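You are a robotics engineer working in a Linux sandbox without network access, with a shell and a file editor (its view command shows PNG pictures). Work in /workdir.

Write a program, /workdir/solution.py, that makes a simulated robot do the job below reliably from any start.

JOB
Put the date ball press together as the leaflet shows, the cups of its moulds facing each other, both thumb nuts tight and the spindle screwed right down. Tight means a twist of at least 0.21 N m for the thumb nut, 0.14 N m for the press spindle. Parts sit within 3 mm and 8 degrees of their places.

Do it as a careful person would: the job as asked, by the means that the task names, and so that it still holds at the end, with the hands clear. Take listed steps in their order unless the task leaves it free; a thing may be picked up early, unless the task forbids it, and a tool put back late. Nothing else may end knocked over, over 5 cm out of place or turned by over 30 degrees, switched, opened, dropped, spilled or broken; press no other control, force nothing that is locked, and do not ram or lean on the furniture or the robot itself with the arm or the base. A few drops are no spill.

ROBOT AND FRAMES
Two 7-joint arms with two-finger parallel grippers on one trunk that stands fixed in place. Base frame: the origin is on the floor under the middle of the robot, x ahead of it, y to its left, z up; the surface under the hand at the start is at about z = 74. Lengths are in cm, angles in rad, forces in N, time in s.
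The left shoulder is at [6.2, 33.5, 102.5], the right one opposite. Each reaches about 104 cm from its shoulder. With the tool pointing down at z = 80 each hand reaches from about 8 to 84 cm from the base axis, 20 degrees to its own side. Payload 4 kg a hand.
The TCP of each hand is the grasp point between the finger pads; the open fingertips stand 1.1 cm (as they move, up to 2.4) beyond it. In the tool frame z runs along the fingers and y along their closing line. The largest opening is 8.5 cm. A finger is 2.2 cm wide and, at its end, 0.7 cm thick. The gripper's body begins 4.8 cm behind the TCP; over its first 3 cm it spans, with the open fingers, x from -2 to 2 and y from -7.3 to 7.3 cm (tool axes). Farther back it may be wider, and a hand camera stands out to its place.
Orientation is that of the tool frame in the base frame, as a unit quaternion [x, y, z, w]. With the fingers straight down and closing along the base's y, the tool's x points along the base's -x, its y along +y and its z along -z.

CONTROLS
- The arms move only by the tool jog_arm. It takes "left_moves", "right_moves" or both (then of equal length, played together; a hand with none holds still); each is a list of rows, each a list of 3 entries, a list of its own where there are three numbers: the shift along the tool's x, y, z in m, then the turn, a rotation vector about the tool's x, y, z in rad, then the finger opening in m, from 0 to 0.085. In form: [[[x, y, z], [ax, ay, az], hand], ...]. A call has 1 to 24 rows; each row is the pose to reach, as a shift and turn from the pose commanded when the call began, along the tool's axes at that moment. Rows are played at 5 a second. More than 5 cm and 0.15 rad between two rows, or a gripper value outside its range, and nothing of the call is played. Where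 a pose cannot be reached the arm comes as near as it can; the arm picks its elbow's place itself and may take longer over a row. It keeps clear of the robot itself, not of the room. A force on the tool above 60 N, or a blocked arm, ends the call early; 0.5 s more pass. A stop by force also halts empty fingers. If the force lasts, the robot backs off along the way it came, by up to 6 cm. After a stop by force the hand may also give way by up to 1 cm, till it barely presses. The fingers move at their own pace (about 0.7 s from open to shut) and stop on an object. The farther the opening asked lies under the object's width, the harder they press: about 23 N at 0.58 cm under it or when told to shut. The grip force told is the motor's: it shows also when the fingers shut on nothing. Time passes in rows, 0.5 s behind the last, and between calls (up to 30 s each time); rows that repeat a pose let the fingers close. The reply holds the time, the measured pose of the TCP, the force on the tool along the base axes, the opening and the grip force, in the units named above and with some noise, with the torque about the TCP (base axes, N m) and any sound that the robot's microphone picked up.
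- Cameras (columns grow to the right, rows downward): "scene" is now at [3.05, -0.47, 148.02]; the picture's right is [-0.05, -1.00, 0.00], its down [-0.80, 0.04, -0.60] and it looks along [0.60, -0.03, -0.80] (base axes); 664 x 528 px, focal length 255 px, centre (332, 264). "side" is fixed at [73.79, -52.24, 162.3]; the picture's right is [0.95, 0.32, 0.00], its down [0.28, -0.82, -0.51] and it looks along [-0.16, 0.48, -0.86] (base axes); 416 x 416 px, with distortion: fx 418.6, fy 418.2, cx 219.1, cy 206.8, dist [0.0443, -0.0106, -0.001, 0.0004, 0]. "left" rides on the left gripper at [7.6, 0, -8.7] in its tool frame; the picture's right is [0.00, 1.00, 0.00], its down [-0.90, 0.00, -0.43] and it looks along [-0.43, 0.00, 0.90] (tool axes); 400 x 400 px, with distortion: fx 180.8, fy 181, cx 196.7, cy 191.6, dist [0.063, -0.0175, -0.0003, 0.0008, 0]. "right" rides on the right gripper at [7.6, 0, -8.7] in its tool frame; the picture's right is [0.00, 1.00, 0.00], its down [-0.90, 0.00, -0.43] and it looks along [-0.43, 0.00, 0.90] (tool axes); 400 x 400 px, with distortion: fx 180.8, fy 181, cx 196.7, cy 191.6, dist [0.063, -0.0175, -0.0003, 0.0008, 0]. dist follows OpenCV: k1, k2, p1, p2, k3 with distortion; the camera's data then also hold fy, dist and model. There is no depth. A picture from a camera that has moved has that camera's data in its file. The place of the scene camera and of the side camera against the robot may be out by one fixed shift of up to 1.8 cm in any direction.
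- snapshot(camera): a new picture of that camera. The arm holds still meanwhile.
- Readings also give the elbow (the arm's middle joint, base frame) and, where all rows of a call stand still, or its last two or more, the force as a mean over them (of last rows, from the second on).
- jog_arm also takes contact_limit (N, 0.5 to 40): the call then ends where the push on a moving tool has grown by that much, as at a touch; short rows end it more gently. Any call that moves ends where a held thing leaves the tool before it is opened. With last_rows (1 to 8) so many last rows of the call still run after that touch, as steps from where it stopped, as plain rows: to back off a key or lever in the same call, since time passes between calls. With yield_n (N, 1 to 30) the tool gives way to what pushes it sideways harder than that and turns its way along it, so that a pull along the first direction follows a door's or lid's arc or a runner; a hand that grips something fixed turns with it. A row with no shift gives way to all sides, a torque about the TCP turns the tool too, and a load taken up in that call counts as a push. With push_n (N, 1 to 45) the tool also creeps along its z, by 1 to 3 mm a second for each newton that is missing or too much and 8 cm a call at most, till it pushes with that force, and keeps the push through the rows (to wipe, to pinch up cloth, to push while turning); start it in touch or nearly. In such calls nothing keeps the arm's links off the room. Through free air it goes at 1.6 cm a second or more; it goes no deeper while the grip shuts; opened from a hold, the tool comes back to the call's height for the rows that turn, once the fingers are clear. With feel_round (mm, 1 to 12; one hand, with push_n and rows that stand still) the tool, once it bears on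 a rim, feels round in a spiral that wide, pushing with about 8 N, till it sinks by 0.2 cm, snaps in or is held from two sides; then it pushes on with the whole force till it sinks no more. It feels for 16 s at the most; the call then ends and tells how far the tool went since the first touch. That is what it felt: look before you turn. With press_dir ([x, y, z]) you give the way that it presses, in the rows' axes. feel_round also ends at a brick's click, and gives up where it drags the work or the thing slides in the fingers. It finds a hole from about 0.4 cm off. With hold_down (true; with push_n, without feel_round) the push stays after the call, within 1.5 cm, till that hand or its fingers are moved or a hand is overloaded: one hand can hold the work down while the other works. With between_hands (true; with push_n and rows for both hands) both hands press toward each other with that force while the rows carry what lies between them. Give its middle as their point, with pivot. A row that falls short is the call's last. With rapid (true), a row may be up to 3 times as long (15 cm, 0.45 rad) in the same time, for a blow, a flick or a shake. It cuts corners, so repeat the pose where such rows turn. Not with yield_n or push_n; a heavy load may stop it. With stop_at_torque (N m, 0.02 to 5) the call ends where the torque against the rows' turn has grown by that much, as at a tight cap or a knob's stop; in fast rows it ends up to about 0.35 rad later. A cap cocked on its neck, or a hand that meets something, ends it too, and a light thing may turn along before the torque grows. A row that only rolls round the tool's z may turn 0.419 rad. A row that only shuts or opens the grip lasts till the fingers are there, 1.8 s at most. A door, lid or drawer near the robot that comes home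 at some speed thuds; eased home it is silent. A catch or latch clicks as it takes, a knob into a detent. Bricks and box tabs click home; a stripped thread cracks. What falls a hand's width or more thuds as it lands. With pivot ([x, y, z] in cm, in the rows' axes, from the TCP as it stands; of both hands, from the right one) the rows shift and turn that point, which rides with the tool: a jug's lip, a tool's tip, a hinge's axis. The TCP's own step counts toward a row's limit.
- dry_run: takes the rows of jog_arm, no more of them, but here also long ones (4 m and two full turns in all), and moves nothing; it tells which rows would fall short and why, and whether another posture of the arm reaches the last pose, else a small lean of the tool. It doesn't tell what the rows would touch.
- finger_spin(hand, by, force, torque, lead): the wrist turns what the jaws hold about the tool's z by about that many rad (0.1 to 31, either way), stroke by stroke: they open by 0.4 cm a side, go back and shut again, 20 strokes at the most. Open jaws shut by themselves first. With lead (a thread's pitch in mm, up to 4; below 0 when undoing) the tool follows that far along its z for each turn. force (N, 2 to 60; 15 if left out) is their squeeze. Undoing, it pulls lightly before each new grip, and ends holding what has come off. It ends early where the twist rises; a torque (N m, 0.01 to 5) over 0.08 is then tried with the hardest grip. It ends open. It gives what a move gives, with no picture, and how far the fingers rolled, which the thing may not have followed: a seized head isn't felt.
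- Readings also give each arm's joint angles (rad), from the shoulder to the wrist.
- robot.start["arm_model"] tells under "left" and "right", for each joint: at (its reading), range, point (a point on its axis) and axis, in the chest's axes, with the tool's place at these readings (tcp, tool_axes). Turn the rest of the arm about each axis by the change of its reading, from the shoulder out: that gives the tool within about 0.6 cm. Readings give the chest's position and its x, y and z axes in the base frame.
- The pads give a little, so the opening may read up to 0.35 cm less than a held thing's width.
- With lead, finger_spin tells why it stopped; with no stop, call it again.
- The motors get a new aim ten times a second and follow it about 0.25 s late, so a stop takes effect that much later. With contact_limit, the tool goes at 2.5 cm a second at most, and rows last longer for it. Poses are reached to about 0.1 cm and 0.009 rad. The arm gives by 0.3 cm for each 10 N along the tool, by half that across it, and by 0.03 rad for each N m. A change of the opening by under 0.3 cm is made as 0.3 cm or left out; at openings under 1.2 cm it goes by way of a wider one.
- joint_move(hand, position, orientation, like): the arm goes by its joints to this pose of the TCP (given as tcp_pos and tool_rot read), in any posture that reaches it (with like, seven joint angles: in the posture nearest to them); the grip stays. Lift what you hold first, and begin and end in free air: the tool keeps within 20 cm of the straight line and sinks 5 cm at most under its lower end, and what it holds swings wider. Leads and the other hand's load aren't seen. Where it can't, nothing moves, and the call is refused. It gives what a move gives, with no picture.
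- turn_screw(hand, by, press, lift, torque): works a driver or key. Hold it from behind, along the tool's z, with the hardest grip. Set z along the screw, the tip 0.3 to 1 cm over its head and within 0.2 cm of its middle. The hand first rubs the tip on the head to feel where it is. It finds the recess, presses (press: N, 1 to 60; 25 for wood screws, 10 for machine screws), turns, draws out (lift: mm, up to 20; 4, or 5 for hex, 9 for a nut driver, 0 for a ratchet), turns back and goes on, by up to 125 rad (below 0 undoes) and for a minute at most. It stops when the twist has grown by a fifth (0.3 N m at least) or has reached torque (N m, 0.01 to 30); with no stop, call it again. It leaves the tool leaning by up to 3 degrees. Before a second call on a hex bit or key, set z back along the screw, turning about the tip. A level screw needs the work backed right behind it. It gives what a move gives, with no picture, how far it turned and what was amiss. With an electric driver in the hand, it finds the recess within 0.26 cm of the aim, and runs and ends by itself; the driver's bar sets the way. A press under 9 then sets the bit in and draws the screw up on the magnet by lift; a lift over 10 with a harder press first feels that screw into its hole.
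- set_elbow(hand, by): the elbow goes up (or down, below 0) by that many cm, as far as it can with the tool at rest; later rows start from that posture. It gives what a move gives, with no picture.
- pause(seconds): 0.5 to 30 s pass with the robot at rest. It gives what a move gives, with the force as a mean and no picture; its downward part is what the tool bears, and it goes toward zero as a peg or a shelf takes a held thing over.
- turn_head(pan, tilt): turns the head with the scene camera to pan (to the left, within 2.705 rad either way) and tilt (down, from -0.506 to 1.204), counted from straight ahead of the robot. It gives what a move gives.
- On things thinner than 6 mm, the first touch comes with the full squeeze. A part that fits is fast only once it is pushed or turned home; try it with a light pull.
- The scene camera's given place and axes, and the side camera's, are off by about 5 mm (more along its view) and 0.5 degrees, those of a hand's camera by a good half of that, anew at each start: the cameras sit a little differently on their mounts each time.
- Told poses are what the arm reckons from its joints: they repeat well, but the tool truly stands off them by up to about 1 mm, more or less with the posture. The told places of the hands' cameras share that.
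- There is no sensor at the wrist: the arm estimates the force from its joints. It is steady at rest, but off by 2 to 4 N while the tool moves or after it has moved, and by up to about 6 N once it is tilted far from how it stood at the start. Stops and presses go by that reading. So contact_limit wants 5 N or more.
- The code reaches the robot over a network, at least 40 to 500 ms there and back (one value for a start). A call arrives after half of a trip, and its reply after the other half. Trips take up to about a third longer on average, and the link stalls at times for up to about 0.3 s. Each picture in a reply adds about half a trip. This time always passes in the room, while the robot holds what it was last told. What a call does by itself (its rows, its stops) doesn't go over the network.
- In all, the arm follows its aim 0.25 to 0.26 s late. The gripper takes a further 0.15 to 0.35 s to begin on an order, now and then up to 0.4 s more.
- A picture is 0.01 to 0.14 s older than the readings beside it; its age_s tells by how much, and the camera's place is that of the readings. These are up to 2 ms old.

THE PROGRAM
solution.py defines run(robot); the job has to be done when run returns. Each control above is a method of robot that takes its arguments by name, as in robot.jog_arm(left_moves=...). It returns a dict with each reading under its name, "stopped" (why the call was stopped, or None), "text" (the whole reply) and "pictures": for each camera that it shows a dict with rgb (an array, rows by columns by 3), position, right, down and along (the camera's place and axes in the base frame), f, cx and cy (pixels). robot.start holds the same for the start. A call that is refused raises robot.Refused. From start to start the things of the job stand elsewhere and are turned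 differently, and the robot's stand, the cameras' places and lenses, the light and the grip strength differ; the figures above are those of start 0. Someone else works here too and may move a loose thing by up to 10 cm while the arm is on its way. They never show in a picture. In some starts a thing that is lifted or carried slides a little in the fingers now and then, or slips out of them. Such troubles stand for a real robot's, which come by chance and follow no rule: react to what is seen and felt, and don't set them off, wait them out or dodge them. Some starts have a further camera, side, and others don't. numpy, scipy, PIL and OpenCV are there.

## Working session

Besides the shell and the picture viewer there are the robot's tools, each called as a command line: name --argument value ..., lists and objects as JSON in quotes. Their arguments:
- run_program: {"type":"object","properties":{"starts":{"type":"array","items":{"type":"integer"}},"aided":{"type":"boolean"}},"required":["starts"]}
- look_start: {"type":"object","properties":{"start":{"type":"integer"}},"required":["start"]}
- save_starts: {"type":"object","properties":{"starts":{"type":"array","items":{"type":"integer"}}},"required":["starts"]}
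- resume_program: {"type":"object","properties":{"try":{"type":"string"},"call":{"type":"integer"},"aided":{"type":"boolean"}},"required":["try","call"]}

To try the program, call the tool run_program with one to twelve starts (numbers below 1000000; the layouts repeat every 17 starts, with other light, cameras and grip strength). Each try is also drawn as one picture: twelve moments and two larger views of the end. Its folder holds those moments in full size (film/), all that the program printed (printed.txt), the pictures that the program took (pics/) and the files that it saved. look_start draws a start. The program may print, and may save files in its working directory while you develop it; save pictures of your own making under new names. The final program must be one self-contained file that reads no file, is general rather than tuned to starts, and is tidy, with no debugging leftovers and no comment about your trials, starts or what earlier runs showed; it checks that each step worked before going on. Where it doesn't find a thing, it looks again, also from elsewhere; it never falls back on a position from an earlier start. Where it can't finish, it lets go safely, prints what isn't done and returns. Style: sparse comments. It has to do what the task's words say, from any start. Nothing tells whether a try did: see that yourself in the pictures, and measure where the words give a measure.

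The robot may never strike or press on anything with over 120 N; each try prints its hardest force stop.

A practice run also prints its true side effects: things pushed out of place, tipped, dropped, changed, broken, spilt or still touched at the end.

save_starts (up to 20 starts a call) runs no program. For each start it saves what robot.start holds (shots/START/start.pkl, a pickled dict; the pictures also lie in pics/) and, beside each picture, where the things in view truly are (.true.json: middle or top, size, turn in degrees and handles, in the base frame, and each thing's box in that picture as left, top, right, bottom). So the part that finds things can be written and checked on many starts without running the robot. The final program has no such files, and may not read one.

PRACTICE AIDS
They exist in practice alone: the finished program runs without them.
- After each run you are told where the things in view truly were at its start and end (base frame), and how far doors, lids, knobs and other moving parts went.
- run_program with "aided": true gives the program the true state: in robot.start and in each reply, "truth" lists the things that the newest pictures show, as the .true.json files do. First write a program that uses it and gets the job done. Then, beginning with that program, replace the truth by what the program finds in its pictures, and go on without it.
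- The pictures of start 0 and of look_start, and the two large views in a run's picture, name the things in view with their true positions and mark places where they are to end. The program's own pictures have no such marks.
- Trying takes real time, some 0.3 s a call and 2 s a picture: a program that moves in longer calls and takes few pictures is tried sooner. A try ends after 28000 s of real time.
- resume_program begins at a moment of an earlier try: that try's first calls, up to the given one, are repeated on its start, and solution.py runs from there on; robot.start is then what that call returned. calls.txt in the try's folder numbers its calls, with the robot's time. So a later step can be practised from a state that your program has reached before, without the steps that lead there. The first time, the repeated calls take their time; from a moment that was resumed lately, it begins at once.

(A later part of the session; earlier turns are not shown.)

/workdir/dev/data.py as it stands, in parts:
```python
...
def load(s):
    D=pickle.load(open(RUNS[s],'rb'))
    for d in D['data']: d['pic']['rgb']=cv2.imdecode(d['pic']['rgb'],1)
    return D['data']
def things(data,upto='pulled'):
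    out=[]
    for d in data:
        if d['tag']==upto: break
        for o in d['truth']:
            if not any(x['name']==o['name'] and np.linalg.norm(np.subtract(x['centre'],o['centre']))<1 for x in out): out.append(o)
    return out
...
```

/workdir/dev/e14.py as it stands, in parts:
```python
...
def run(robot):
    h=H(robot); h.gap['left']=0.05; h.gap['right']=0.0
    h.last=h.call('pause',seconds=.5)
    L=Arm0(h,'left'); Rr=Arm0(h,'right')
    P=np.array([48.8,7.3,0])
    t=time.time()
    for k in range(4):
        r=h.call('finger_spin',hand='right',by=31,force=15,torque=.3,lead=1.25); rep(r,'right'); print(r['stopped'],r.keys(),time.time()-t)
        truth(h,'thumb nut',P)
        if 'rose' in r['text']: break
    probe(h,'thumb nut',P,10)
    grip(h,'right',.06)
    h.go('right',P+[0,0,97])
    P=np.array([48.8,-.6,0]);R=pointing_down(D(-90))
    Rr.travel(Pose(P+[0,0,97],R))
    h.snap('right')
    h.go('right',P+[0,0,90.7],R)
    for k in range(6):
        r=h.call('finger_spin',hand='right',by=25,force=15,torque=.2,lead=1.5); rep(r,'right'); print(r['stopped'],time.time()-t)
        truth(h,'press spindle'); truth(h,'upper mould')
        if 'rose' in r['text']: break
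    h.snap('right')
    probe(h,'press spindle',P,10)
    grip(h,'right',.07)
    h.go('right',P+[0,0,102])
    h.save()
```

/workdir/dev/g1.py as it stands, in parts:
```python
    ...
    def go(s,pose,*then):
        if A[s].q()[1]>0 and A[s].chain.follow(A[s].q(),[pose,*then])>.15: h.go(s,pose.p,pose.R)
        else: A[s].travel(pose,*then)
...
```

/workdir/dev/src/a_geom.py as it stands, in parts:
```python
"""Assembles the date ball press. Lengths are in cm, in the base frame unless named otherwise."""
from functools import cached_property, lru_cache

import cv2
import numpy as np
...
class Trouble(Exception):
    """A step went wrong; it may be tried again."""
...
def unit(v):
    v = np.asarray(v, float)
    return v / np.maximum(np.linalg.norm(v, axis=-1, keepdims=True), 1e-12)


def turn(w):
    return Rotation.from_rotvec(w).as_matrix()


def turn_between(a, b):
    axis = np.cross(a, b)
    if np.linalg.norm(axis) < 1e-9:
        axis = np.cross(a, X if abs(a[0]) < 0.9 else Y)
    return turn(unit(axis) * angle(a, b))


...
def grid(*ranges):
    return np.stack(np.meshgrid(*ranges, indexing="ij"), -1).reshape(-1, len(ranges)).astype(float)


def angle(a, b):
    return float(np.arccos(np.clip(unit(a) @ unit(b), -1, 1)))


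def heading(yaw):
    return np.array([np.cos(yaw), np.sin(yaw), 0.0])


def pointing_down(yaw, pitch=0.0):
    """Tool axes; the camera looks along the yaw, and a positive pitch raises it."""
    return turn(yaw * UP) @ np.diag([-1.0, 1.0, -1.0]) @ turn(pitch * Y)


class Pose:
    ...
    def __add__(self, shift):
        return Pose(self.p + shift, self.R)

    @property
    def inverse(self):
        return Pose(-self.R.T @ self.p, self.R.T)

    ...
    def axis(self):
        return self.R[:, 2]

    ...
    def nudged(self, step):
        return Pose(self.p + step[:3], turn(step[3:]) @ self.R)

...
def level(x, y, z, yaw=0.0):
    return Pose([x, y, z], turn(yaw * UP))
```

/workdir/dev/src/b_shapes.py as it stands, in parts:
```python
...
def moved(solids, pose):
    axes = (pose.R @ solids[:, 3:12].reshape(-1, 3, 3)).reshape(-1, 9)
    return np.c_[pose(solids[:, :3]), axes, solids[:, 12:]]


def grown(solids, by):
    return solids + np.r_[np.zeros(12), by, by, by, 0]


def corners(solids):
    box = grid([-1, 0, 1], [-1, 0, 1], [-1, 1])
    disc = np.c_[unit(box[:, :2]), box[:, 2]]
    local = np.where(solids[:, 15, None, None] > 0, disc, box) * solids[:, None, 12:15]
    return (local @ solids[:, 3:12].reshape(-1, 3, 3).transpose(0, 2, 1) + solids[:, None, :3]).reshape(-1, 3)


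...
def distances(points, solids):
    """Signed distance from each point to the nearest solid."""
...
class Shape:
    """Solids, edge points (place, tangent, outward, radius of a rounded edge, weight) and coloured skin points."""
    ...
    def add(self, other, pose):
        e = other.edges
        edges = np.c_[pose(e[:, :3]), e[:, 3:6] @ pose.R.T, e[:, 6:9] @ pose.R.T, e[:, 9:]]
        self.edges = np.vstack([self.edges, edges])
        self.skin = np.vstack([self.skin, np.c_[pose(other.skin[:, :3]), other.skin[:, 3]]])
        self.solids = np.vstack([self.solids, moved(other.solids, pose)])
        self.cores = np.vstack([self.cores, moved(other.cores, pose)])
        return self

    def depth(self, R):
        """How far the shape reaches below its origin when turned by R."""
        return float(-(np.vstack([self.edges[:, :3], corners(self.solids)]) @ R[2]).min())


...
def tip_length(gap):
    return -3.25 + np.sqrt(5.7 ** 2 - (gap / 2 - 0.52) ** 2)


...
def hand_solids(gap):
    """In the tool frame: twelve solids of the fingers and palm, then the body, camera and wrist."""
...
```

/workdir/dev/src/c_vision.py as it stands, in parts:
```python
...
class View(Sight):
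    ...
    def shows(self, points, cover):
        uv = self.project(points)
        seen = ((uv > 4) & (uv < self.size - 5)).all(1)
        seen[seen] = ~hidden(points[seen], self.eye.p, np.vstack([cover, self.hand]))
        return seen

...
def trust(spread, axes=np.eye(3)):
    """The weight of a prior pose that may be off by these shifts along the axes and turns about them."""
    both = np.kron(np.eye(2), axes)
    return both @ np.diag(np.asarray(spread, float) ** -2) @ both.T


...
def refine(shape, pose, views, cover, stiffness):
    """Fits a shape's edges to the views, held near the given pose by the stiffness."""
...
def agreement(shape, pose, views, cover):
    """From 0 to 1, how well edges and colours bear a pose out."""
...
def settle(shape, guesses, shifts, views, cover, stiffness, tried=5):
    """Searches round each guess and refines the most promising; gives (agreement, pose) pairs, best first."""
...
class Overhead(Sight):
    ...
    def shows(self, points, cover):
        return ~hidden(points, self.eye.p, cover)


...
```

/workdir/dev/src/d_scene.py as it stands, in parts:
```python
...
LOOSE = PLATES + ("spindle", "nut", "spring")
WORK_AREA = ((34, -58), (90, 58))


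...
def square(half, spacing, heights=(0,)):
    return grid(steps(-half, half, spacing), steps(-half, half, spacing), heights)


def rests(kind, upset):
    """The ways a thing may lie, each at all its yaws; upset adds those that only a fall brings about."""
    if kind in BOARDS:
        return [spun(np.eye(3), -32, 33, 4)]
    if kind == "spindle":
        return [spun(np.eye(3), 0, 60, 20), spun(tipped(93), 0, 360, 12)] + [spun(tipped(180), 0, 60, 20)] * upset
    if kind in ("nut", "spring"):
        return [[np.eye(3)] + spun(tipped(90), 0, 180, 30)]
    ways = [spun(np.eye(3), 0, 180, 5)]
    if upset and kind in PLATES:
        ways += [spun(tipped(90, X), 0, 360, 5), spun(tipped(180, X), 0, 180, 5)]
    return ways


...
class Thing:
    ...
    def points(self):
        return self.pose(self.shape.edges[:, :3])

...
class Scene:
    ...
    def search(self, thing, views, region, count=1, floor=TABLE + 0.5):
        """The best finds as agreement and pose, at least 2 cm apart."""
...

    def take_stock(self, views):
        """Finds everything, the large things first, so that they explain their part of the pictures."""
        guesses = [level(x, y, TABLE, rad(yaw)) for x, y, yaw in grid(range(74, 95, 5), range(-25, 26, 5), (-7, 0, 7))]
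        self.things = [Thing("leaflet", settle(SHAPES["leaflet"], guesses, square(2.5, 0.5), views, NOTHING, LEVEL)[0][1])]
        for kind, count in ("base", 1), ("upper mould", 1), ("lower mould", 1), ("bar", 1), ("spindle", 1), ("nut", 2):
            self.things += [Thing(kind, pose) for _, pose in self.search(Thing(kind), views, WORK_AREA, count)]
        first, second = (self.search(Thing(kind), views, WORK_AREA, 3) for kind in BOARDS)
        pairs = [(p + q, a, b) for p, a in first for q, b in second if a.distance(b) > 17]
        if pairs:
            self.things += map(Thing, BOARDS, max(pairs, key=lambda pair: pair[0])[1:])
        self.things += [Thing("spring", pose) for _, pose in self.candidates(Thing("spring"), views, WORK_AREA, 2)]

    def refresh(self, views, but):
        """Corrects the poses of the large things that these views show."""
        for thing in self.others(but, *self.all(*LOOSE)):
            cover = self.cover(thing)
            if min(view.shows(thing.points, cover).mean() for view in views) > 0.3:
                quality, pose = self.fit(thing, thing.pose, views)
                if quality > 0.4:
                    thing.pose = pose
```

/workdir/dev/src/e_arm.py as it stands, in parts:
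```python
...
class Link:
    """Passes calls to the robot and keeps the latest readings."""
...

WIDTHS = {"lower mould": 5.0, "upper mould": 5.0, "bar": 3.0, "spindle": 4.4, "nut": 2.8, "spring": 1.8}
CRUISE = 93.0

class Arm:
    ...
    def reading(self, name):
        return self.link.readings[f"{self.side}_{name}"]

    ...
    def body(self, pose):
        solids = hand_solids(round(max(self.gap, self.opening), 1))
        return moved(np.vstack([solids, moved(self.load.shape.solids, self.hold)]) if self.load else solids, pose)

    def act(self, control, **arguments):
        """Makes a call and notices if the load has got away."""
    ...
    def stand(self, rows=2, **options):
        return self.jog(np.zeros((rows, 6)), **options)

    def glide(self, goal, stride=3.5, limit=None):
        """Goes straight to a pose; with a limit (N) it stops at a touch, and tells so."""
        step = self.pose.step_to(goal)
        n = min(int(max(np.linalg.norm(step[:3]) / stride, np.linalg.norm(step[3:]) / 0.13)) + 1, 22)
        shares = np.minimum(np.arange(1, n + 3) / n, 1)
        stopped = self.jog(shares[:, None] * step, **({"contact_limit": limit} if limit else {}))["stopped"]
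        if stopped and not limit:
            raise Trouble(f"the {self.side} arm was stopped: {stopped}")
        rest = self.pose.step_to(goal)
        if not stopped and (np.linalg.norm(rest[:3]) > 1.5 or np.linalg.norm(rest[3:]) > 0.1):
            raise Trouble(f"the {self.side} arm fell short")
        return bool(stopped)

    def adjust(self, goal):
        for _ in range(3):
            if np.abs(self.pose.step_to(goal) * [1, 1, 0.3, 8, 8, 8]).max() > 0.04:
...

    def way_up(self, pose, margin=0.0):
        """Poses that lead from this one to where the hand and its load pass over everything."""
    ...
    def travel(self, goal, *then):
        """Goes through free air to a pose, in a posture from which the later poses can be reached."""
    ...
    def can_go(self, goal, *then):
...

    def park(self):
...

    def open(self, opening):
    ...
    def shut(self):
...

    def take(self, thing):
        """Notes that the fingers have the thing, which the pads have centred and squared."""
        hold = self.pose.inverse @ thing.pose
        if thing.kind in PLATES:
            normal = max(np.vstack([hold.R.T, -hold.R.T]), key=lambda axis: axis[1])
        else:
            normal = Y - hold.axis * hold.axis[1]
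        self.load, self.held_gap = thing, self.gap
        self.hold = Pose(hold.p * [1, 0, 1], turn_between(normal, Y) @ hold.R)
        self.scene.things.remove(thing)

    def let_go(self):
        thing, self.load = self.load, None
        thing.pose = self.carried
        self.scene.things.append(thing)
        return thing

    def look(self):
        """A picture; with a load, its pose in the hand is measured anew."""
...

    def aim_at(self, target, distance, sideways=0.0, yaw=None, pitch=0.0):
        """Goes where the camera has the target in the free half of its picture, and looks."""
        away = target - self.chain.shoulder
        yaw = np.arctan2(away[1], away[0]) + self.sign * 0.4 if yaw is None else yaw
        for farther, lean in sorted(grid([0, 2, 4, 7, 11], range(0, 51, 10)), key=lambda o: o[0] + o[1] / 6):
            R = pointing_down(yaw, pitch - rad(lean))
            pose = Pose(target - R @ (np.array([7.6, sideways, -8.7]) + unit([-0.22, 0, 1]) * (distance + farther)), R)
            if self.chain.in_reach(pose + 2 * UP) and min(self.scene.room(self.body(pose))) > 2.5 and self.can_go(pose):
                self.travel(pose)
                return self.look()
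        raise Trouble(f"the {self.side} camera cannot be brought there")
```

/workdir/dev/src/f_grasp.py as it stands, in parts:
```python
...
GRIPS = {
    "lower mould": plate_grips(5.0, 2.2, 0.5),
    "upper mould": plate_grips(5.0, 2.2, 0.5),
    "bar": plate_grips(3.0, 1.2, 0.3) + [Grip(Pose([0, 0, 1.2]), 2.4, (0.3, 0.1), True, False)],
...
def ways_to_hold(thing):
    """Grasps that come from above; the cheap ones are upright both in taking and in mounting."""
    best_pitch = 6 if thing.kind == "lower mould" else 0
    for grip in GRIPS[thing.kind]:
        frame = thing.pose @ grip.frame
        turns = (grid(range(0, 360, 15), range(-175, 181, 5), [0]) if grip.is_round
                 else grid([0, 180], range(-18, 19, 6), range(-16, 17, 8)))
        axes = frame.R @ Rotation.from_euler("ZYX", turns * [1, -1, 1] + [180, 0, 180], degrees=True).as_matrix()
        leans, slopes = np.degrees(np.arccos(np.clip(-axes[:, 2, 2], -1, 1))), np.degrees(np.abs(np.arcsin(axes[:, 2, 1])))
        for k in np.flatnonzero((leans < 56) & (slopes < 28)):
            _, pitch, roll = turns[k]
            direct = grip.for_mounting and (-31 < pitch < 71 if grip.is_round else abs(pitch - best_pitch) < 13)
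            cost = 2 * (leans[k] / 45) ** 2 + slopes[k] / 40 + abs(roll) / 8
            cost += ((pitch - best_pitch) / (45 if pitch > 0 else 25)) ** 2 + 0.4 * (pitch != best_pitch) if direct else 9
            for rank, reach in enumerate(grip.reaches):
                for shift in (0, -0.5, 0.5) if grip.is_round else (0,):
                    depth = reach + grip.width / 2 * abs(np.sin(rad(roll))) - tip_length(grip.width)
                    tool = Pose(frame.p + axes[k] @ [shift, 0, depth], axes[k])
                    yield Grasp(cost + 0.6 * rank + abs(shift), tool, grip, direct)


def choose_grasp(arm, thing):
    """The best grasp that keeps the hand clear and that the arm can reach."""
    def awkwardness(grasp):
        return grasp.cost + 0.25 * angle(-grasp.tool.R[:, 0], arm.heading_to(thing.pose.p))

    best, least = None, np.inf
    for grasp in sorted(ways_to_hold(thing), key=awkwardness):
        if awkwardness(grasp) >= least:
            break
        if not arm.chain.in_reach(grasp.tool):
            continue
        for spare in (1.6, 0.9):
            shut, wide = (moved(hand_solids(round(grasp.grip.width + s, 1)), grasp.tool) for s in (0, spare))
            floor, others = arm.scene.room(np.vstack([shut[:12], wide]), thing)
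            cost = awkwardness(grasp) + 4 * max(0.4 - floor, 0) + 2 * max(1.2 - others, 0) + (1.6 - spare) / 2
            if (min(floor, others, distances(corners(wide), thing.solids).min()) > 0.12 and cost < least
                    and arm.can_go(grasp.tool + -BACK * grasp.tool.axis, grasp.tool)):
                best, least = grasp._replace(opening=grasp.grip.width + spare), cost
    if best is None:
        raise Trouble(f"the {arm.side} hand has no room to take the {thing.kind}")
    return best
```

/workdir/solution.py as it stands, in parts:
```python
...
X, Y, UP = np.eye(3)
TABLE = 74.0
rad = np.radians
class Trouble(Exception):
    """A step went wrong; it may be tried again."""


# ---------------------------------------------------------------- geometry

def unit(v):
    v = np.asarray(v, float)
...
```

```bash
cd /workdir; python3 - <<'E'
import re
def sub(f,a,b,n=1):
    s=open(f).read(); assert s.count(a)>=1,(f,a); open(f,'w').write(s.replace(a,b) if n==0 else s.replace(a,b,n))
A,B,C,D,E_,F=[f'dev/src/{n}.py' for n in('a_geom','b_shapes','c_vision','d_scene','e_arm','f_grasp')]
sub(A,'from functools import cached_property, lru_cache\n','from functools import cached_property, lru_cache\nfrom typing import NamedTuple\n')
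sub(A,'''        return Pose(self.p + shift, self.R)
''','''        return Pose(self.p + shift, self.R)

    def back(self, distance):
        return self + -distance * self.axis
''')
sub(B,"e[:, 6:9] @ pose.R.T, e[:, 9:]]","e[:, 6:9] @ pose.R.T, e[:, 9], e[:, 10] * (not other.coiled)]")
sub(F,'grasp.tool + -BACK * grasp.tool.axis','grasp.tool.back(BACK)')
sub(F,'''            cost += ((pitch - best_pitch) / (45 if pitch > 0 else 25)) ** 2 + 0.4 * (pitch != best_pitch) if direct else 9
''','''            if direct:
                cost += ((pitch - best_pitch) / (45 if pitch > 0 else 25)) ** 2 + 0.4 * (pitch != best_pitch)
            else:
                cost += 9 + (max(abs(pitch) - 50, 0) / 40) ** 2
''')
sub(E_,'''WIDTHS = {"lower mould": 5.0, "upper mould": 5.0, "bar": 3.0, "spindle": 4.4, "nut": 2.8, "spring": 1.8}
''','')
sub(E_,'''        n = min(int(max(np.linalg.norm(step[:3]) / stride, np.linalg.norm(step[3:]) / 0.13)) + 1, 22)
''','''        n = int(max(np.linalg.norm(step[:3]) / stride, np.linalg.norm(step[3:]) / 0.13)) + 1
        if n > 22:
            return self.glide(self.pose.nudged(step * 21 / n), stride, limit) or self.glide(goal, stride, limit)
''')
s=open(E_).read()
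a=s.index('    def take(self, thing):'); b=s.index('    def let_go(self):')
s=s[:a]+'''    def take(self, thing, grip):
        """Notes that the fingers have the thing, which the pads have centred and squared."""
        frame = self.pose.inverse @ thing.pose @ grip.frame
        normal = Y - frame.axis * frame.axis[1] if grip.is_round else frame.R[:, 1] * np.sign(frame.R[1, 1])
        frame = Pose(frame.p * [1, 0, 1], turn_between(normal, Y) @ frame.R)
        self.load, self.held_gap = thing, self.gap
        self.hold = frame if thing.shape.coiled else frame @ grip.frame.inverse
        self.scene.things.remove(thing)

'''+s[b:]
s=s.replace('''    def aim_at(self, target''','''    def heading_to(self, point):
        """The way that the camera looks most easily over a point."""
        away = point - self.chain.shoulder
        return heading(np.arctan2(away[1], away[0]) + self.sign * 0.4)

    def aim_at(self, target''')
s=s.replace('''        away = target - self.chain.shoulder
        yaw = np.arctan2(away[1], away[0]) + self.sign * 0.4 if yaw is None else yaw
''','''        yaw = self.yaw_over(target) if yaw is None else yaw
''').replace('''    def heading_to(self, point):
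        """The way that the camera looks most easily over a point."""
        away = point - self.chain.shoulder
        return heading(np.arctan2(away[1], away[0]) + self.sign * 0.4)
''','''    def yaw_over(self, point):
        """The hand's easiest yaw over a point."""
        away = point - self.chain.shoulder
        return np.arctan2(away[1], away[0]) + self.sign * 0.4
''')
open(E_,'w').write(s)
sub(F,'arm.heading_to(thing.pose.p)','heading(arm.yaw_over(thing.pose.p))')
E
cat > dev/src/g_job.py <<'E'


# ---------------------------------------------------------------- the job

# In the leaflet's order: each part, with its place along the base and its height when put on.
STEPS = (("lower mould", 0, 2.9), ("spring", POST, 5.2), ("spring", -POST, 5.2), ("upper mould", 0, 7.5),
         ("bar", 0, 10.4), ("nut", POST, 12.95), ("nut", -POST, 12.95), ("spindle", 0, 15.9))
# Pitch (mm), the twist to run down to (N m), and the height when tight.
THREADS = {"nut": (1.25, 0.27, 12.15), "spindle": (1.5, 0.2, 14.9)}
CONVINCING = {"base": 0.3, "lower mould": 0.56, "upper mould": 0.56, "bar": 0.37, "spindle": 0.33, "nut": 0.25, "spring": 0.13}
SURVEY = ((48, 34, 20, 0), (67, 38, 20, -8), (66, 18, 0, -8), (50, 10, 0, 0))
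ORBIT = ((0, 0, 0, 26), (10, 15, 5, 24), (60, 12, 5, 24), (90, -12, 0, 24),
         (120, 0, -5, 28), (180, 12, 0, 24), (180, -12, -5, 26), (240, 0, 5, 26))
NEAR = 54
TRIES = 9


def round_about(point, reach):
    return point[:2] - reach, point[:2] + reach


def trail(pose, post, goal):
    """The poses that the base takes as one post is drawn to the goal."""
    back, poses = unit((pose.p - post) * [1, 1, 0]), []
    for head, after in zip(np.linspace(post, goal, 13), np.linspace(post, goal, 13)[1:]):
        back = unit(head + 14 * back - after)
        poses.append(level(*(after + POST * back)[:2], TABLE, np.arctan2(back[1], back[0])))
    return poses


class Job:
    def __init__(self, robot):
        self.link, self.scene = Link(robot), Scene()
        self.arms = [Arm(self.link, side, self.scene) for side in ("left", "right")]
        self.done = 0

    @property
    def press(self):
        return self.scene.all("base")[0]

    def use(self, arm):
        self.arms[arm is self.arms[0]].park()
        return arm

    def arm_for(self, point):
        return self.use(min(self.arms, key=lambda arm: (arm.load is not None, -arm.sign * point[1])))

    def retry(self, action, *arguments):
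        for attempt in range(TRIES):
            try:
                return action(*arguments)
            except Trouble as trouble:
                print(f"trying again: {trouble}")
                if attempt == TRIES - 1:
                    raise

    # ------------------------------------------------ looking

    def survey(self, variant=0):
        views = []
        for arm in (arm for arm in self.arms if not arm.load):
            self.use(arm).open(8.5)
            for x, y, yaw, pitch in np.array(SURVEY) + [(0, 0, 0, 0), (-10, -4, 25, 0), (0, 10, 40, -4)][variant % 3]:
                arm.travel(Pose([x, y * arm.sign, 101], pointing_down(rad(yaw) * arm.sign, rad(pitch))))
                views.append(arm.look())
        return views

    def examine(self, thing):
        """Looks closely at where a thing should be; gives the arm that has seen it, or None."""
        for _ in range(2):
            target = thing.points.mean(0)
            arm = self.arm_for(target)
            arm.open(8.5)
            distance = 18 if thing.kind in ("spring", "nut") else 24
            views = [arm.aim_at(target, distance, sideways) for sideways in (-6, 6)]
            self.scene.refresh(views, thing)
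            finds = [self.scene.fit(thing, thing.pose, views)] + self.scene.search(thing, views, round_about(target, 13))
            quality, pose = max(finds, key=lambda find: find[0])
            if quality > CONVINCING[thing.kind]:
                thing.pose, was = pose, thing.pose
                if pose.distance(was) < 4:
                    return arm
        return None

    def find(self, thing):
        """Looks for a thing where it was, then round there, then over the whole table."""
        arm, last = self.examine(thing), thing.pose
        for attempt in range(4):
            if arm:
                break
            if attempt == 0:
                arm = self.arm_for(last.p)
                views = [arm.aim_at(last.p, 30, sideways, arm.yaw_over(last.p) + arm.sign * by)
                         for sideways, by in ((-7, -0.6), (7, 0), (0, 1.2))]
            else:
                views, thing.upset = self.survey(attempt - 1), True
            arm = None
            for pose in self.scene.suspects(thing, views, WHOLE_TABLE if attempt else round_about(last.p, 22)):
                thing.pose = pose
                arm = self.examine(thing)
                if arm:
                    break
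        if not arm:
            thing.pose = last
            raise Lost(f"the {thing.kind} is not to be found")
        return arm

    def look_again(self, arm, thing):
        """Checks from the hand's own place that a thing is still where it was seen."""
        quality, thing.pose = settle(thing.shape, [thing.pose], square(0.6, 0.1), [arm.look()], self.scene.cover(thing),
                                     trust([0.5, 0.5, 0.03, 0.02, 0.02, 0.05]))[0]
        if quality < 0.7 * CONVINCING[thing.kind]:
            raise Trouble(f"the {thing.kind} is no longer where it was")

    # ------------------------------------------------ getting ready

    def draw_near(self):
        """Draws the base by a post to where both hands can work on it from straight above."""
        press = self.press
        self.find(press)
        while press.pose.p[0] > NEAR:
            others = np.vstack([thing.points for thing in self.scene.others(press)])

            def merit(goal):
                gaps = [distances(others, moved(press.shape.solids, pose)).min() for pose in trail(press.pose, near_post(), goal)]
                return min(*gaps, 3) + min(gaps[-1], 7) / 2 - abs(goal[1]) / 10

            def near_post():
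                return min(press.pose([[POST, 0, 8.3], [-POST, 0, 8.3]]), key=lambda post: post[0])

            goal = max((np.array([40, y, TABLE + 8.3]) for y in range(-12, 13, 2)), key=merit)
            arm, way = self.arm_for(near_post()), near_post() - goal
            R = pointing_down(np.arctan2(way[1], way[0]) + arm.sign * np.pi / 2)
            arm.open(4.5)
            arm.travel(Pose(near_post(), R).back(11), Pose(near_post(), R), Pose(goal, R))
            self.look_again(arm, press)
            self.close_on(arm, Pose(near_post(), R), 1.2, "post")
            try:
                arm.glide(Pose(goal, R), 1.5)
            finally:
                press.pose = trail(press.pose, near_post(), arm.pose.p * [1, 1, 0] + goal[2] * UP)[-1]
                self.withdraw(arm, 4.5, 10)
            self.find(press)

    def calibrate(self):
        press = self.press
        for arm in self.arms:
            self.use(arm).open(8.5)
            views = [arm.aim_at(press.pose.p + 6 * UP, distance, sideways, rad(yaw) * arm.sign, rad(pitch))
                     for yaw, pitch, sideways, distance in ORBIT]
            cover = self.scene.cover(press)
            press.pose = calibrate(press.shape, self.scene.fit(press, press.pose, views)[1], views, cover)
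            if min(agreement(press.shape, press.pose, [view], cover) for view in views) < 0.2:
                arm.camera.mount = Pose()
                raise Trouble("the views of the base do not agree")

    def get_ready(self):
        self.scene.take_stock(self.survey())
        self.draw_near()
        self.calibrate()
        self.scene.take_stock(self.survey())

    # ------------------------------------------------ handling

    def withdraw(self, arm, opening, distance=BACK):
        if arm.load:
            arm.let_go()
        arm.open(min(opening, 8.5))
        arm.glide(arm.pose.back(distance), 2.0)

    def close_on(self, arm, tool, width, name):
        opening, start = arm.opening, tool.back((tool.p - arm.pose.p) @ tool.axis)
        arm.adjust(start)
        arm.glide(tool.back(2.0), 1.0, limit=7) or arm.glide(tool, 0.25, limit=7)
        if (tool.p - arm.pose.p) @ tool.axis > 0.45:
            arm.glide(start, 1.5)
            raise Trouble(f"the fingers met something on their way to the {name}")
        if abs(arm.shut() - width) > 0.45:
            gap = arm.gap
            self.withdraw(arm, opening)
            raise Trouble(f"the fingers closed to {gap:.1f} cm on the {name}")

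    def fetch(self, thing, arm=None):
        """Picks a thing up in a grasp fit for mounting it, laying it down in between where need be."""
        arm = arm or self.find(thing)
        grasp = choose_grasp(arm, thing)
        relative = thing.pose.inverse @ grasp.tool
        arm.open(grasp.opening)
        arm.travel(grasp.tool.back(BACK), grasp.tool)
        self.look_again(arm, thing)
        self.close_on(arm, thing.pose @ relative, grasp.grip.width, thing.kind)
        arm.take(thing, grasp.grip)
        arm.glide(arm.way_up(arm.pose)[0], 1.5)
        if grasp.direct:
            return arm
        self.set_down(arm)
        raise Trouble(f"the {thing.kind} had to be laid down for a better grasp")

    def set_down(self, arm):
        """Lays the load on a free part of the table, as nearly upright as the hand can lean."""
        thing, solids, options = arm.load, self.scene.solids(), []
        for yaw in range(0, 360, 30):
            R = pointing_down(rad(yaw))
            righting = Rotation.from_matrix(turn_between(R @ arm.hold.axis, UP)).as_rotvec()
            R = turn(unit(righting) * min(np.linalg.norm(righting), rad(50))) @ R
            for x, y in grid(range(38, 57, 6), range(10, 53, 6)):
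                tool = Pose([x, y * arm.sign, 0], R)
                tool += (TABLE - corners(arm.body(tool))[:, 2].min()) * UP
                free = distances(corners(arm.body(tool)), solids).min()
                options.append((min(free, 6) - tool.distance(arm.pose) / 30 - angle(R[:, 0], arm.pose.R[:, 0]) / 2, tool))
        for _, tool in sorted(options, key=lambda option: -option[0]):
            if self.scene.room(arm.body(tool))[1] > 1.5 and arm.can_go(tool + 3 * UP, tool):
                arm.travel(tool + 3 * UP, tool)
                arm.glide(tool + -0.6 * UP, 0.2, limit=6)
                thing.upset = True
                self.withdraw(arm, arm.gap + 2)
                return
        raise Trouble(f"there is no room to lay the {thing.kind} down")

    # ------------------------------------------------ mounting

    def seating(self, arm, R, place):
        """The pose of the tool, turned least from R, that has the load at its place."""
        seat = self.press.pose @ place
        R = turn_between(R @ arm.hold.axis, UP) @ R
        if arm.load.kind in PLATES:
            R = turn(((seat.yaw - Pose(R=R @ arm.hold.R).yaw + np.pi / 2) % np.pi - np.pi / 2) * UP) @ R
        return Pose(seat.p - R @ arm.hold.p, R)

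    def way_in(self, arm, place, rise):
        """The best attitude for mounting the load, and how far over its place it has to be let go."""
        options, hand = [], hand_solids(round(arm.gap + 1.2, 1))
        for yaw in range(0, 360, 180 if arm.load.kind in PLATES else 20):
            tool = self.seating(arm, pointing_down(self.press.pose.yaw + rad(yaw)), place)
            for short in (0, 0.4, 0.8, 1.2) if arm.load.shape.coiled else (0,):
                room = min(self.scene.room(moved(hand, tool + short * UP)))
                if room > 0.25:
                    cost = short - min(room, 1.5) / 2 + angle(tool.R[:, 1], arm.pose.R[:, 1]) / 3
                    options.append((cost, tool, short))
                    break
        for _, tool, short in sorted(options, key=lambda option: option[0]):
            if arm.can_go(tool + rise, tool + short * UP):
                return tool, short
        raise Trouble(f"the {arm.load.kind} cannot be brought to its place in this grasp")

    def mount(self, arm, place):
        kind, press = arm.load.kind, self.press
        rise = (STUD_TOP + arm.load.shape.depth(np.eye(3)) + 0.8 - place.p[2]) * UP
        arm.look()
        tool, short = self.way_in(arm, place, rise)
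        aside, views = tool.R[:, 1] * (9 if kind in PLATES else 4), []
        for shift in (aside + 1.5 * UP, 1.5 * UP - aside, 0):
            arm.travel(tool + rise + shift, tool + short * UP)
            views.append(arm.look())
        quality, pose = self.scene.fit(press, press.pose, views)
        if quality < CONVINCING["base"]:
            raise Trouble("the press is no longer where it was")
        press.pose, tool = pose, self.seating(arm, tool.R, place) if False else None
        tool = self.seating(arm, arm.pose.R, place)
        arm.adjust(tool + rise)
        if not self.push_home(arm, tool + short * UP):
            arm.glide(arm.pose + (tool.p + rise - arm.pose.p)[2] * UP, 1.0)
            raise Trouble(f"the {kind} did not go on")
        self.withdraw(arm, arm.gap + 1.2, 3)

    def push_home(self, arm, tool):
        """Lowers the load, and feels for the way on wherever it comes to bear too early."""
        def height():
            return arm.pose.p[2] - tool.p[2]

        is_nut = arm.load.kind == "nut"
        for _ in range(3):
            arm.glide(Pose([*arm.pose.p[:2], tool.p[2] - 0.4 * (not arm.load.shape.coiled)], arm.pose.R), 0.2, limit=6)
            before = height()
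            if before < 0.5 and not is_nut:
                return before > -0.7
            reply = arm.stand(4, push_n=8, feel_round=3, press_dir=(-UP @ arm.pose.R).tolist())
            if is_nut:
                return "it sank" in (reply["stopped"] or "") and abs(height()) < 0.6
            if height() < 0.5 or height() > before - 0.2:
                break
        return height() < 0.5

    def height_on_press(self, part, place):
        """Looks for a part on its post or in its hole; gives how far over its place it sits, or None."""
        seat = self.press.pose @ place
        arm = self.arm_for(arm_side(self, seat))
        arm.open(8.5)
        across = self.press.pose.yaw % np.pi - np.pi / 2 * (1 if False else 1)
        across = (self.press.pose.yaw + np.pi / 2) % np.pi - np.pi * (arm.sign < 0)
        views = [arm.aim_at(seat.p, 24 if part.kind in PLATES else 18, sideways, across, rad(-20)) for sideways in (-5, 5)]
        cover = np.vstack([self.scene.cover(self.press, part), grown(moved(part.shape.solids, seat), -0.1)])
        self.press.pose = refine(self.press.shape, self.press.pose, views, cover, LEVEL)
        seat = self.press.pose @ place
        spins = (0, 0.26, 0.52, 0.78) if part.kind == "spindle" else (0,)
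        shifts = grid([0], [0], np.arange(-0.8, STUD_TOP + 2 - place.p[2] + 4 * (part.kind == "spindle"), 0.1))
        guesses = [seat @ level(0, 0, 0, spin) for spin in spins]
        quality, pose = settle(part.shape, guesses, shifts, views, self.scene.cover(part), trust([0.1, 0.1, 0.5, 0.05, 0.05, 0.1]))[0]
        if quality < 0.8 * CONVINCING[part.kind]:
            return None
        part.pose = pose
        return pose.p[2] - seat.p[2]

    def screw_down(self, arm, part):
        pitch, twist, _ = THREADS[part.kind]
        grip = GRIPS[part.kind][0]
        tool = Pose(part.pose.p + (tip_length(grip.width) - grip.reaches[0]) * UP, pointing_down(arm.yaw_over(part.pose.p) + arm.sign))
        arm.open(grip.width + 1.6)
        arm.travel(tool.back(BACK), tool)
        self.close_on(arm, tool, grip.width, part.kind)
        rolled, reply = 0.0, {"stopped": None}
        try:
            while rolled < 52 and not reply["stopped"]:
                reply = arm.act("finger_spin", hand=arm.side, by=min(31, 53 - rolled), force=15, torque=twist, lead=pitch)
                rolled += max(abs(reply["fingers rolled"]), 1)
            if reply["stopped"]:
                arm.act("finger_spin", hand=arm.side, by=1.0, force=15, torque=1.5 * twist, lead=pitch)
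        finally:
            self.withdraw(arm, grip.width + 1.6, 4)
        return "twist" in (reply["stopped"] or "")

    def add(self, part, place):
        """One go at a step, from wherever the last one has left the part."""
        holder = next((arm for arm in self.arms if arm.load), None)
        if holder:
            self.find(self.press)
            try:
                self.mount(self.use(holder), place)
            except Trouble:
                if holder.load:
                    self.set_down(holder)
                raise
        else:
            near = np.linalg.norm((part.pose.p - self.press.pose(place.p))[:2]) < 3
            height = self.height_on_press(part, place) if near else None
            if height is None or height > 0.7:
                self.mount(self.fetch(part, None if height is None else self.arm_for(part.pose.p)), place)
        height = self.height_on_press(part, place)
        if height is None or height > 0.7:
            raise Trouble(f"the {part.kind} is not seen at its place")
        if part.kind in THREADS:
            tight = self.screw_down(self.arm_for(arm_side(self, part.pose)), part)
            place = level(*place.p[:2], THREADS[part.kind][2])
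            height = self.height_on_press(part, place)
            if not tight or height is None or height > 0.35:
                raise Trouble(f"the {part.kind} is not screwed down")
        self.scene.things.remove(part)
        self.press.shape = Shape().add(self.press.shape, Pose()).add(part.shape, place)

    def work(self):
        self.retry(self.get_ready)
        for kind, x, z in STEPS[self.done:]:
            if not self.scene.all(kind):
                self.scene.things.append(Thing(kind, level(60, 0, TABLE)))
            part = min(self.scene.all(kind), key=lambda thing: thing.pose.p[0])
            self.retry(self.add, part, level(x, 0, z))
            self.done += 1
            print(f"the {kind} is in place")

    def stand_clear(self):
        for arm in sorted(self.arms, key=lambda arm: arm.sign * arm.pose.p[1]):
            try:
                if arm.load:
                    self.set_down(arm)
                arm.park()
                arm.open(8.5)
            except Trouble as trouble:
                print(trouble)


def arm_side(job, pose):
    return np.array([0, -min(job.arms, key=lambda arm: arm.pose.distance(pose)).sign * -1, 0])


def run(robot):
    job = Job(robot)
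    try:
        job.work()
    except (Trouble, Lost) as trouble:
        print(f"giving up: {trouble}; not done: {', '.join(kind for kind, _, _ in STEPS[job.done:])}")
    finally:
        job.stand_clear()
E
```

```text
(no output)
```

```bash
cd /workdir; cat > dev/ed.py <<'E'
A,B,C,D,E,F,G=[f'/workdir/dev/src/{n}.py' for n in('a_geom','b_shapes','c_vision','d_scene','e_arm','f_grasp','g_job')]
def sub(f,a,b,n=1):
    s=open(f).read(); assert s.count(a)>=1,(f,a); assert n==0 or s.count(a)==1,('many',f,a); open(f,'w').write(s.replace(a,b))
def between(f,a,b,new):
    s=open(f).read(); i=s.index(a); j=s.index(b,i) if b else len(s); open(f,'w').write(s[:i]+new+s[j:])
E
cat > dev/build.sh <<'E'
#!/bin/bash
cd /workdir; cat dev/src/[a-g]_*.py > solution.py
for extra in "$@"; do cat dev/$extra.py >> solution.py; done
python3 -c "exec(open('/workdir/solution.py').read())" && wc -l solution.py
E
chmod +x dev/build.sh
cd dev; python3 - <<'X'
from ed import *
sub(A,'''    """A step went wrong; it may be tried again."""
''','''    """A step went wrong; it may be tried again."""


class Lost(Exception):
    """A thing is nowhere to be seen."""
''')
sub(D,'WORK_AREA = ((34, -58), (90, 58))\n','''WORK_AREA, WHOLE_TABLE = ((34, -58), (90, 58)), ((26, -68), (96, 64))
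CONVINCING = {"base": 0.3, "lower mould": 0.56, "upper mould": 0.56, "bar": 0.37, "spindle": 0.33, "nut": 0.25, "spring": 0.13}
''')
sub(D,'''def rests(kind''','''def round_about(point, reach):
    return point[:2] - reach, point[:2] + reach


def rests(kind''')
sub(D,'''    def take_stock(self''','''    def suspects(self, thing, views, region):
        """Poses that a lost thing may have, on the table or on top of something."""
        finds = self.search(thing, views, region, 3)
        for other in self.all("base", *PLATES) if thing.upset else ():
            for box in other.solids[other.solids[:, 15] == 0] if other is not thing else ():
                finds += self.search(thing, views, round_about(box, 13), 1, corners(box[None])[:, 2].max())
        return [pose for quality, pose in sorted(finds, key=lambda f: -f[0])[:4] if quality > 0.4 * CONVINCING[thing.kind]]

    def take_stock(self''')
between(D,'    def refresh(self',None,'''    def refresh(self, views, target):
        """Corrects the poses of the boards under a target and of the things next to it."""
        for thing in sorted(self.others(target), key=lambda other: other.kind not in BOARDS):
            near = distances(target.points, thing.solids).min() < 7
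            if near and min(view.shows(thing.points, self.cover(thing)).mean() for view in views) > 0.3:
                quality, pose = self.fit(thing, thing.pose, views)
                if quality > CONVINCING.get(thing.kind, 0.4):
                    thing.pose = pose
''')
s=open(G).read()
import re
s=re.sub(r'CONVINCING = .*\n','',s)
s=s.replace('''def round_about(point, reach):
    return point[:2] - reach, point[:2] + reach


''','')
open(G,'w').write(s)
between(G,'def arm_side(job','def run(robot)','')
sub(G,'''        press.pose, tool = pose, self.seating(arm, tool.R, place) if False else None
''','''        press.pose = pose
''')
sub(G,'''        arm = self.arm_for(arm_side(self, seat))
''','''        arm = self.active
''')
sub(G,'''        across = self.press.pose.yaw % np.pi - np.pi / 2 * (1 if False else 1)
''','')
sub(G,"self.screw_down(self.arm_for(arm_side(self, part.pose)), part)","self.screw_down(self.active, part)")
sub(G,"None if height is None else self.arm_for(part.pose.p))","None if height is None else self.active)")
sub(G,'''        self.arms[arm is self.arms[0]].park()
''','''        self.arms[arm is self.arms[0]].park()
        self.active = arm
''')
sub(G,"        self.done = 0\n","        self.active, self.done = self.arms[0], 0\n")
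sub(G,'''        arm.glide(arm.way_up(arm.pose)[0], 1.5)
''','''        start = arm.pose
        if arm.glide(start + 1.5 * UP, 0.3, limit=12):
            arm.glide(start, 0.5, limit=12)
            self.withdraw(arm, grasp.opening)
            raise Trouble(f"the {thing.kind} does not come away")
        arm.glide(arm.way_up(arm.pose)[0], 2.0)
''')
X
cat > harness.py <<'E'


# ================================================================ dev harness
import pickle as _pickle, time as _time
np.set_printoptions(precision=2, suppress=True, linewidth=200)
_KIND={'press base':'base','lower mould':'lower mould','upper mould':'upper mould','bridge bar':'bar','coil spring':'spring','thumb nut':'nut','press spindle':'spindle','peg board':'peg board','mould board':'mould board','leaflet':'leaflet'}
_CENTRE={'base':[0,0,6.15],'upper mould':[0,0,.15],'bar':[0,0,.5],'nut':[0,0,-.25],'spindle':[0,0,-2.6],'peg board':[0,0,1.6],'mould board':[0,0,.5],'leaflet':[9.65,0,13.25]}
_S=dict(truth=[],calls=0,t=0.0,job=None,views=0,t0=_time.time())
_log=open('log.txt','w'); _vf=open('views.pkl','wb')
def _say(*a): print('%4d %6.1f'%(_S['calls'],_S['t']),*a,file=_log,flush=True)
def _err(kind,pose):
    c=pose(_CENTRE.get(kind,[0,0,0])); T=[o for o in _S['truth'] if _KIND.get(o['name'])==kind]
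    if not T: return '%s %s t%.0f'%(kind,c,np.degrees(pose.tilt))
    o=min(T,key=lambda o:np.linalg.norm(c-o['centre'])); out='%s %s err %s t%.0f/%d'%(kind,c,c-o['centre'],np.degrees(pose.tilt),o['tilt'])
    if kind in PLATES+('base',): out+=' dyaw %.1f'%((np.degrees(pose.yaw)-o['yaw']+90)%180-90)
    return out
def _wrap(owner,name,after,before=None):
    get=(lambda:owner[name]) if isinstance(owner,dict) else (lambda:getattr(owner,name)); f=get()
    def g(*a,**k):
        if before: before(*a,**k)
        r=f(*a,**k)
        if after: after(r,*a,**k)
        return r
    owner.__setitem__(name,g) if isinstance(owner,dict) else setattr(owner,name,g)
def _called(r,link,control,**k):
    _S['calls']+=1; _S['t']=r.get('time',_S['t'])
    if r.get('truth'): _S['truth']=r['truth']
    s=k.get('hand') or ('left' if 'left_moves' in k else 'right')
    if control=='finger_spin' or 'feel_round' in k or r.get('stopped'):
        extra=[l for l in r['text'].split('\n') if 'since the first' in l or 'rolled' in l]
        _say('   ',control,s,'feel' if 'feel_round' in k else '',np.array(r.get(s+'_tcp_pos',0)),'F',r.get(s+'_ft_force'),'gap',r.get(s+'_finger_gap'),extra,(r.get('stopped') or '').split(';')[0][-60:])
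    for l in r['text'].split('\n'):
        if any(w in l for w in('sound','thud','crack','click','heard')): _say('    SOUND',l)
    if control=='joint_move': _say('    joint_move',s,np.array(k['position']))
_wrap(Link,'__call__',_called)
def _looked(v,arm):
    _S['views']+=1; J=_S['job']
    p=dict(arm.link.readings['pictures'][arm.side]); p['rgb']=cv2.imencode('.png',np.asarray(p['rgb']))[1]
    _pickle.dump(dict(call=_S['calls'],side=arm.side,pic=p,tool=(v.tool.p,v.tool.R),gap=arm.gap,mount=(arm.camera.mount.p,arm.camera.mount.R),truth=_S['truth'],done=J.done,
        load=arm.load and (arm.load.kind,arm.hold.p,arm.hold.R),things=[(t.kind,t.pose.p,t.pose.R,t.upset) for t in arm.scene.things]),_vf); _vf.flush()
_wrap(Arm,'look',_looked)
_settle=settle
def settle(*a,**k):
    r=_settle(*a,**k); _S['q']=r[0][0] if r else 0; return r
_wrap(Arm,'measure_hold',lambda r,arm,v:_say('  hold q%.2f'%_S['q'],arm.hold.p,'pitch %.1f'%np.degrees(angle(arm.hold.axis,-UP)),_err(arm.load.kind,arm.carried)))
_wrap(Arm,'take',lambda r,arm,thing,grip:_say('  took gap',arm.gap,'force',arm.reading('gripper_force'),arm.hold.p,'pitch %.1f'%np.degrees(angle(arm.hold.axis,-UP))))
_wrap(Scene,'take_stock',lambda r,sc,v:_say('stock',' '.join('%s(%.0f,%.0f)'%(t.kind[:3],*t.pose.p[:2]) for t in sc.things)))
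_wrap(Scene,'search',lambda r,sc,thing,views,region,count=1,floor=0:len(views)<4 and _say('  search',[('%.2f'%q,_err(thing.kind,p)) for q,p in r[:1]]))
_wrap(Job,'examine',lambda r,j,t:_say(' examine',r and r.side,_err(t.kind,t.pose)))
_wrap(Job,'look_again',lambda r,j,a,t:_say(' again q%.2f'%_S['q'],_err(t.kind,t.pose)))
_wrap(Job,'calibrate',lambda r,j:_say('calibrated',_err('base',j.press.pose)))
_wrap(Job,'way_in',lambda r,j,a,p,rise:_say(' way_in yaw %.0f lean %.0f short %.1f'%(np.degrees(r[0].yaw)+180,np.degrees(angle(r[0].axis,-UP)),r[1])))
_wrap(Job,'push_home',lambda r,j,a,tool:_say(' pushed',r,a.pose.p-tool.p),lambda j,a,tool:_say(' push_home',_err('base',j.press.pose),'off',a.pose.p-tool.p))
_wrap(Job,'height_on_press',lambda r,j,part,place:_say(' height',r if r is None else round(r,2),'q%.2f'%_S['q'],_err(part.kind,part.pose)))
_wrap(Job,'set_down',None,lambda j,a:_say(' set_down'))
_wrap(Job,'add',None,lambda j,part,place:_say('ADD',part.kind,place.p,'cpu %.0f real %.0f'%(_time.process_time(),_time.time()-_S['t0'])))
_wrap(Job,'__init__',lambda r,j,robot:_S.update(job=j))
_wrap(globals(),'choose_grasp',lambda g,arm,t:_say(' grasp',arm.side,'cost %.2f'%g.cost,'direct' if g.direct else 'RELAY','w',g.grip.width,'open %.1f'%g.opening,'lean %.0f yaw %.0f'%(np.degrees(angle(g.tool.axis,-UP)),np.degrees(g.tool.yaw)+180),'room',np.array(arm.scene.room(moved(hand_solids(round(g.opening,1)),g.tool),t))))
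_init=Trouble.__init__
def _trouble(self,*a): _init(self,*a); _say('TROUBLE',*a,'(q%.2f)'%_S.get('q',0))
Trouble.__init__=_trouble
E
cd ..; dev/build.sh harness
```

```text
1628 solution.py
```

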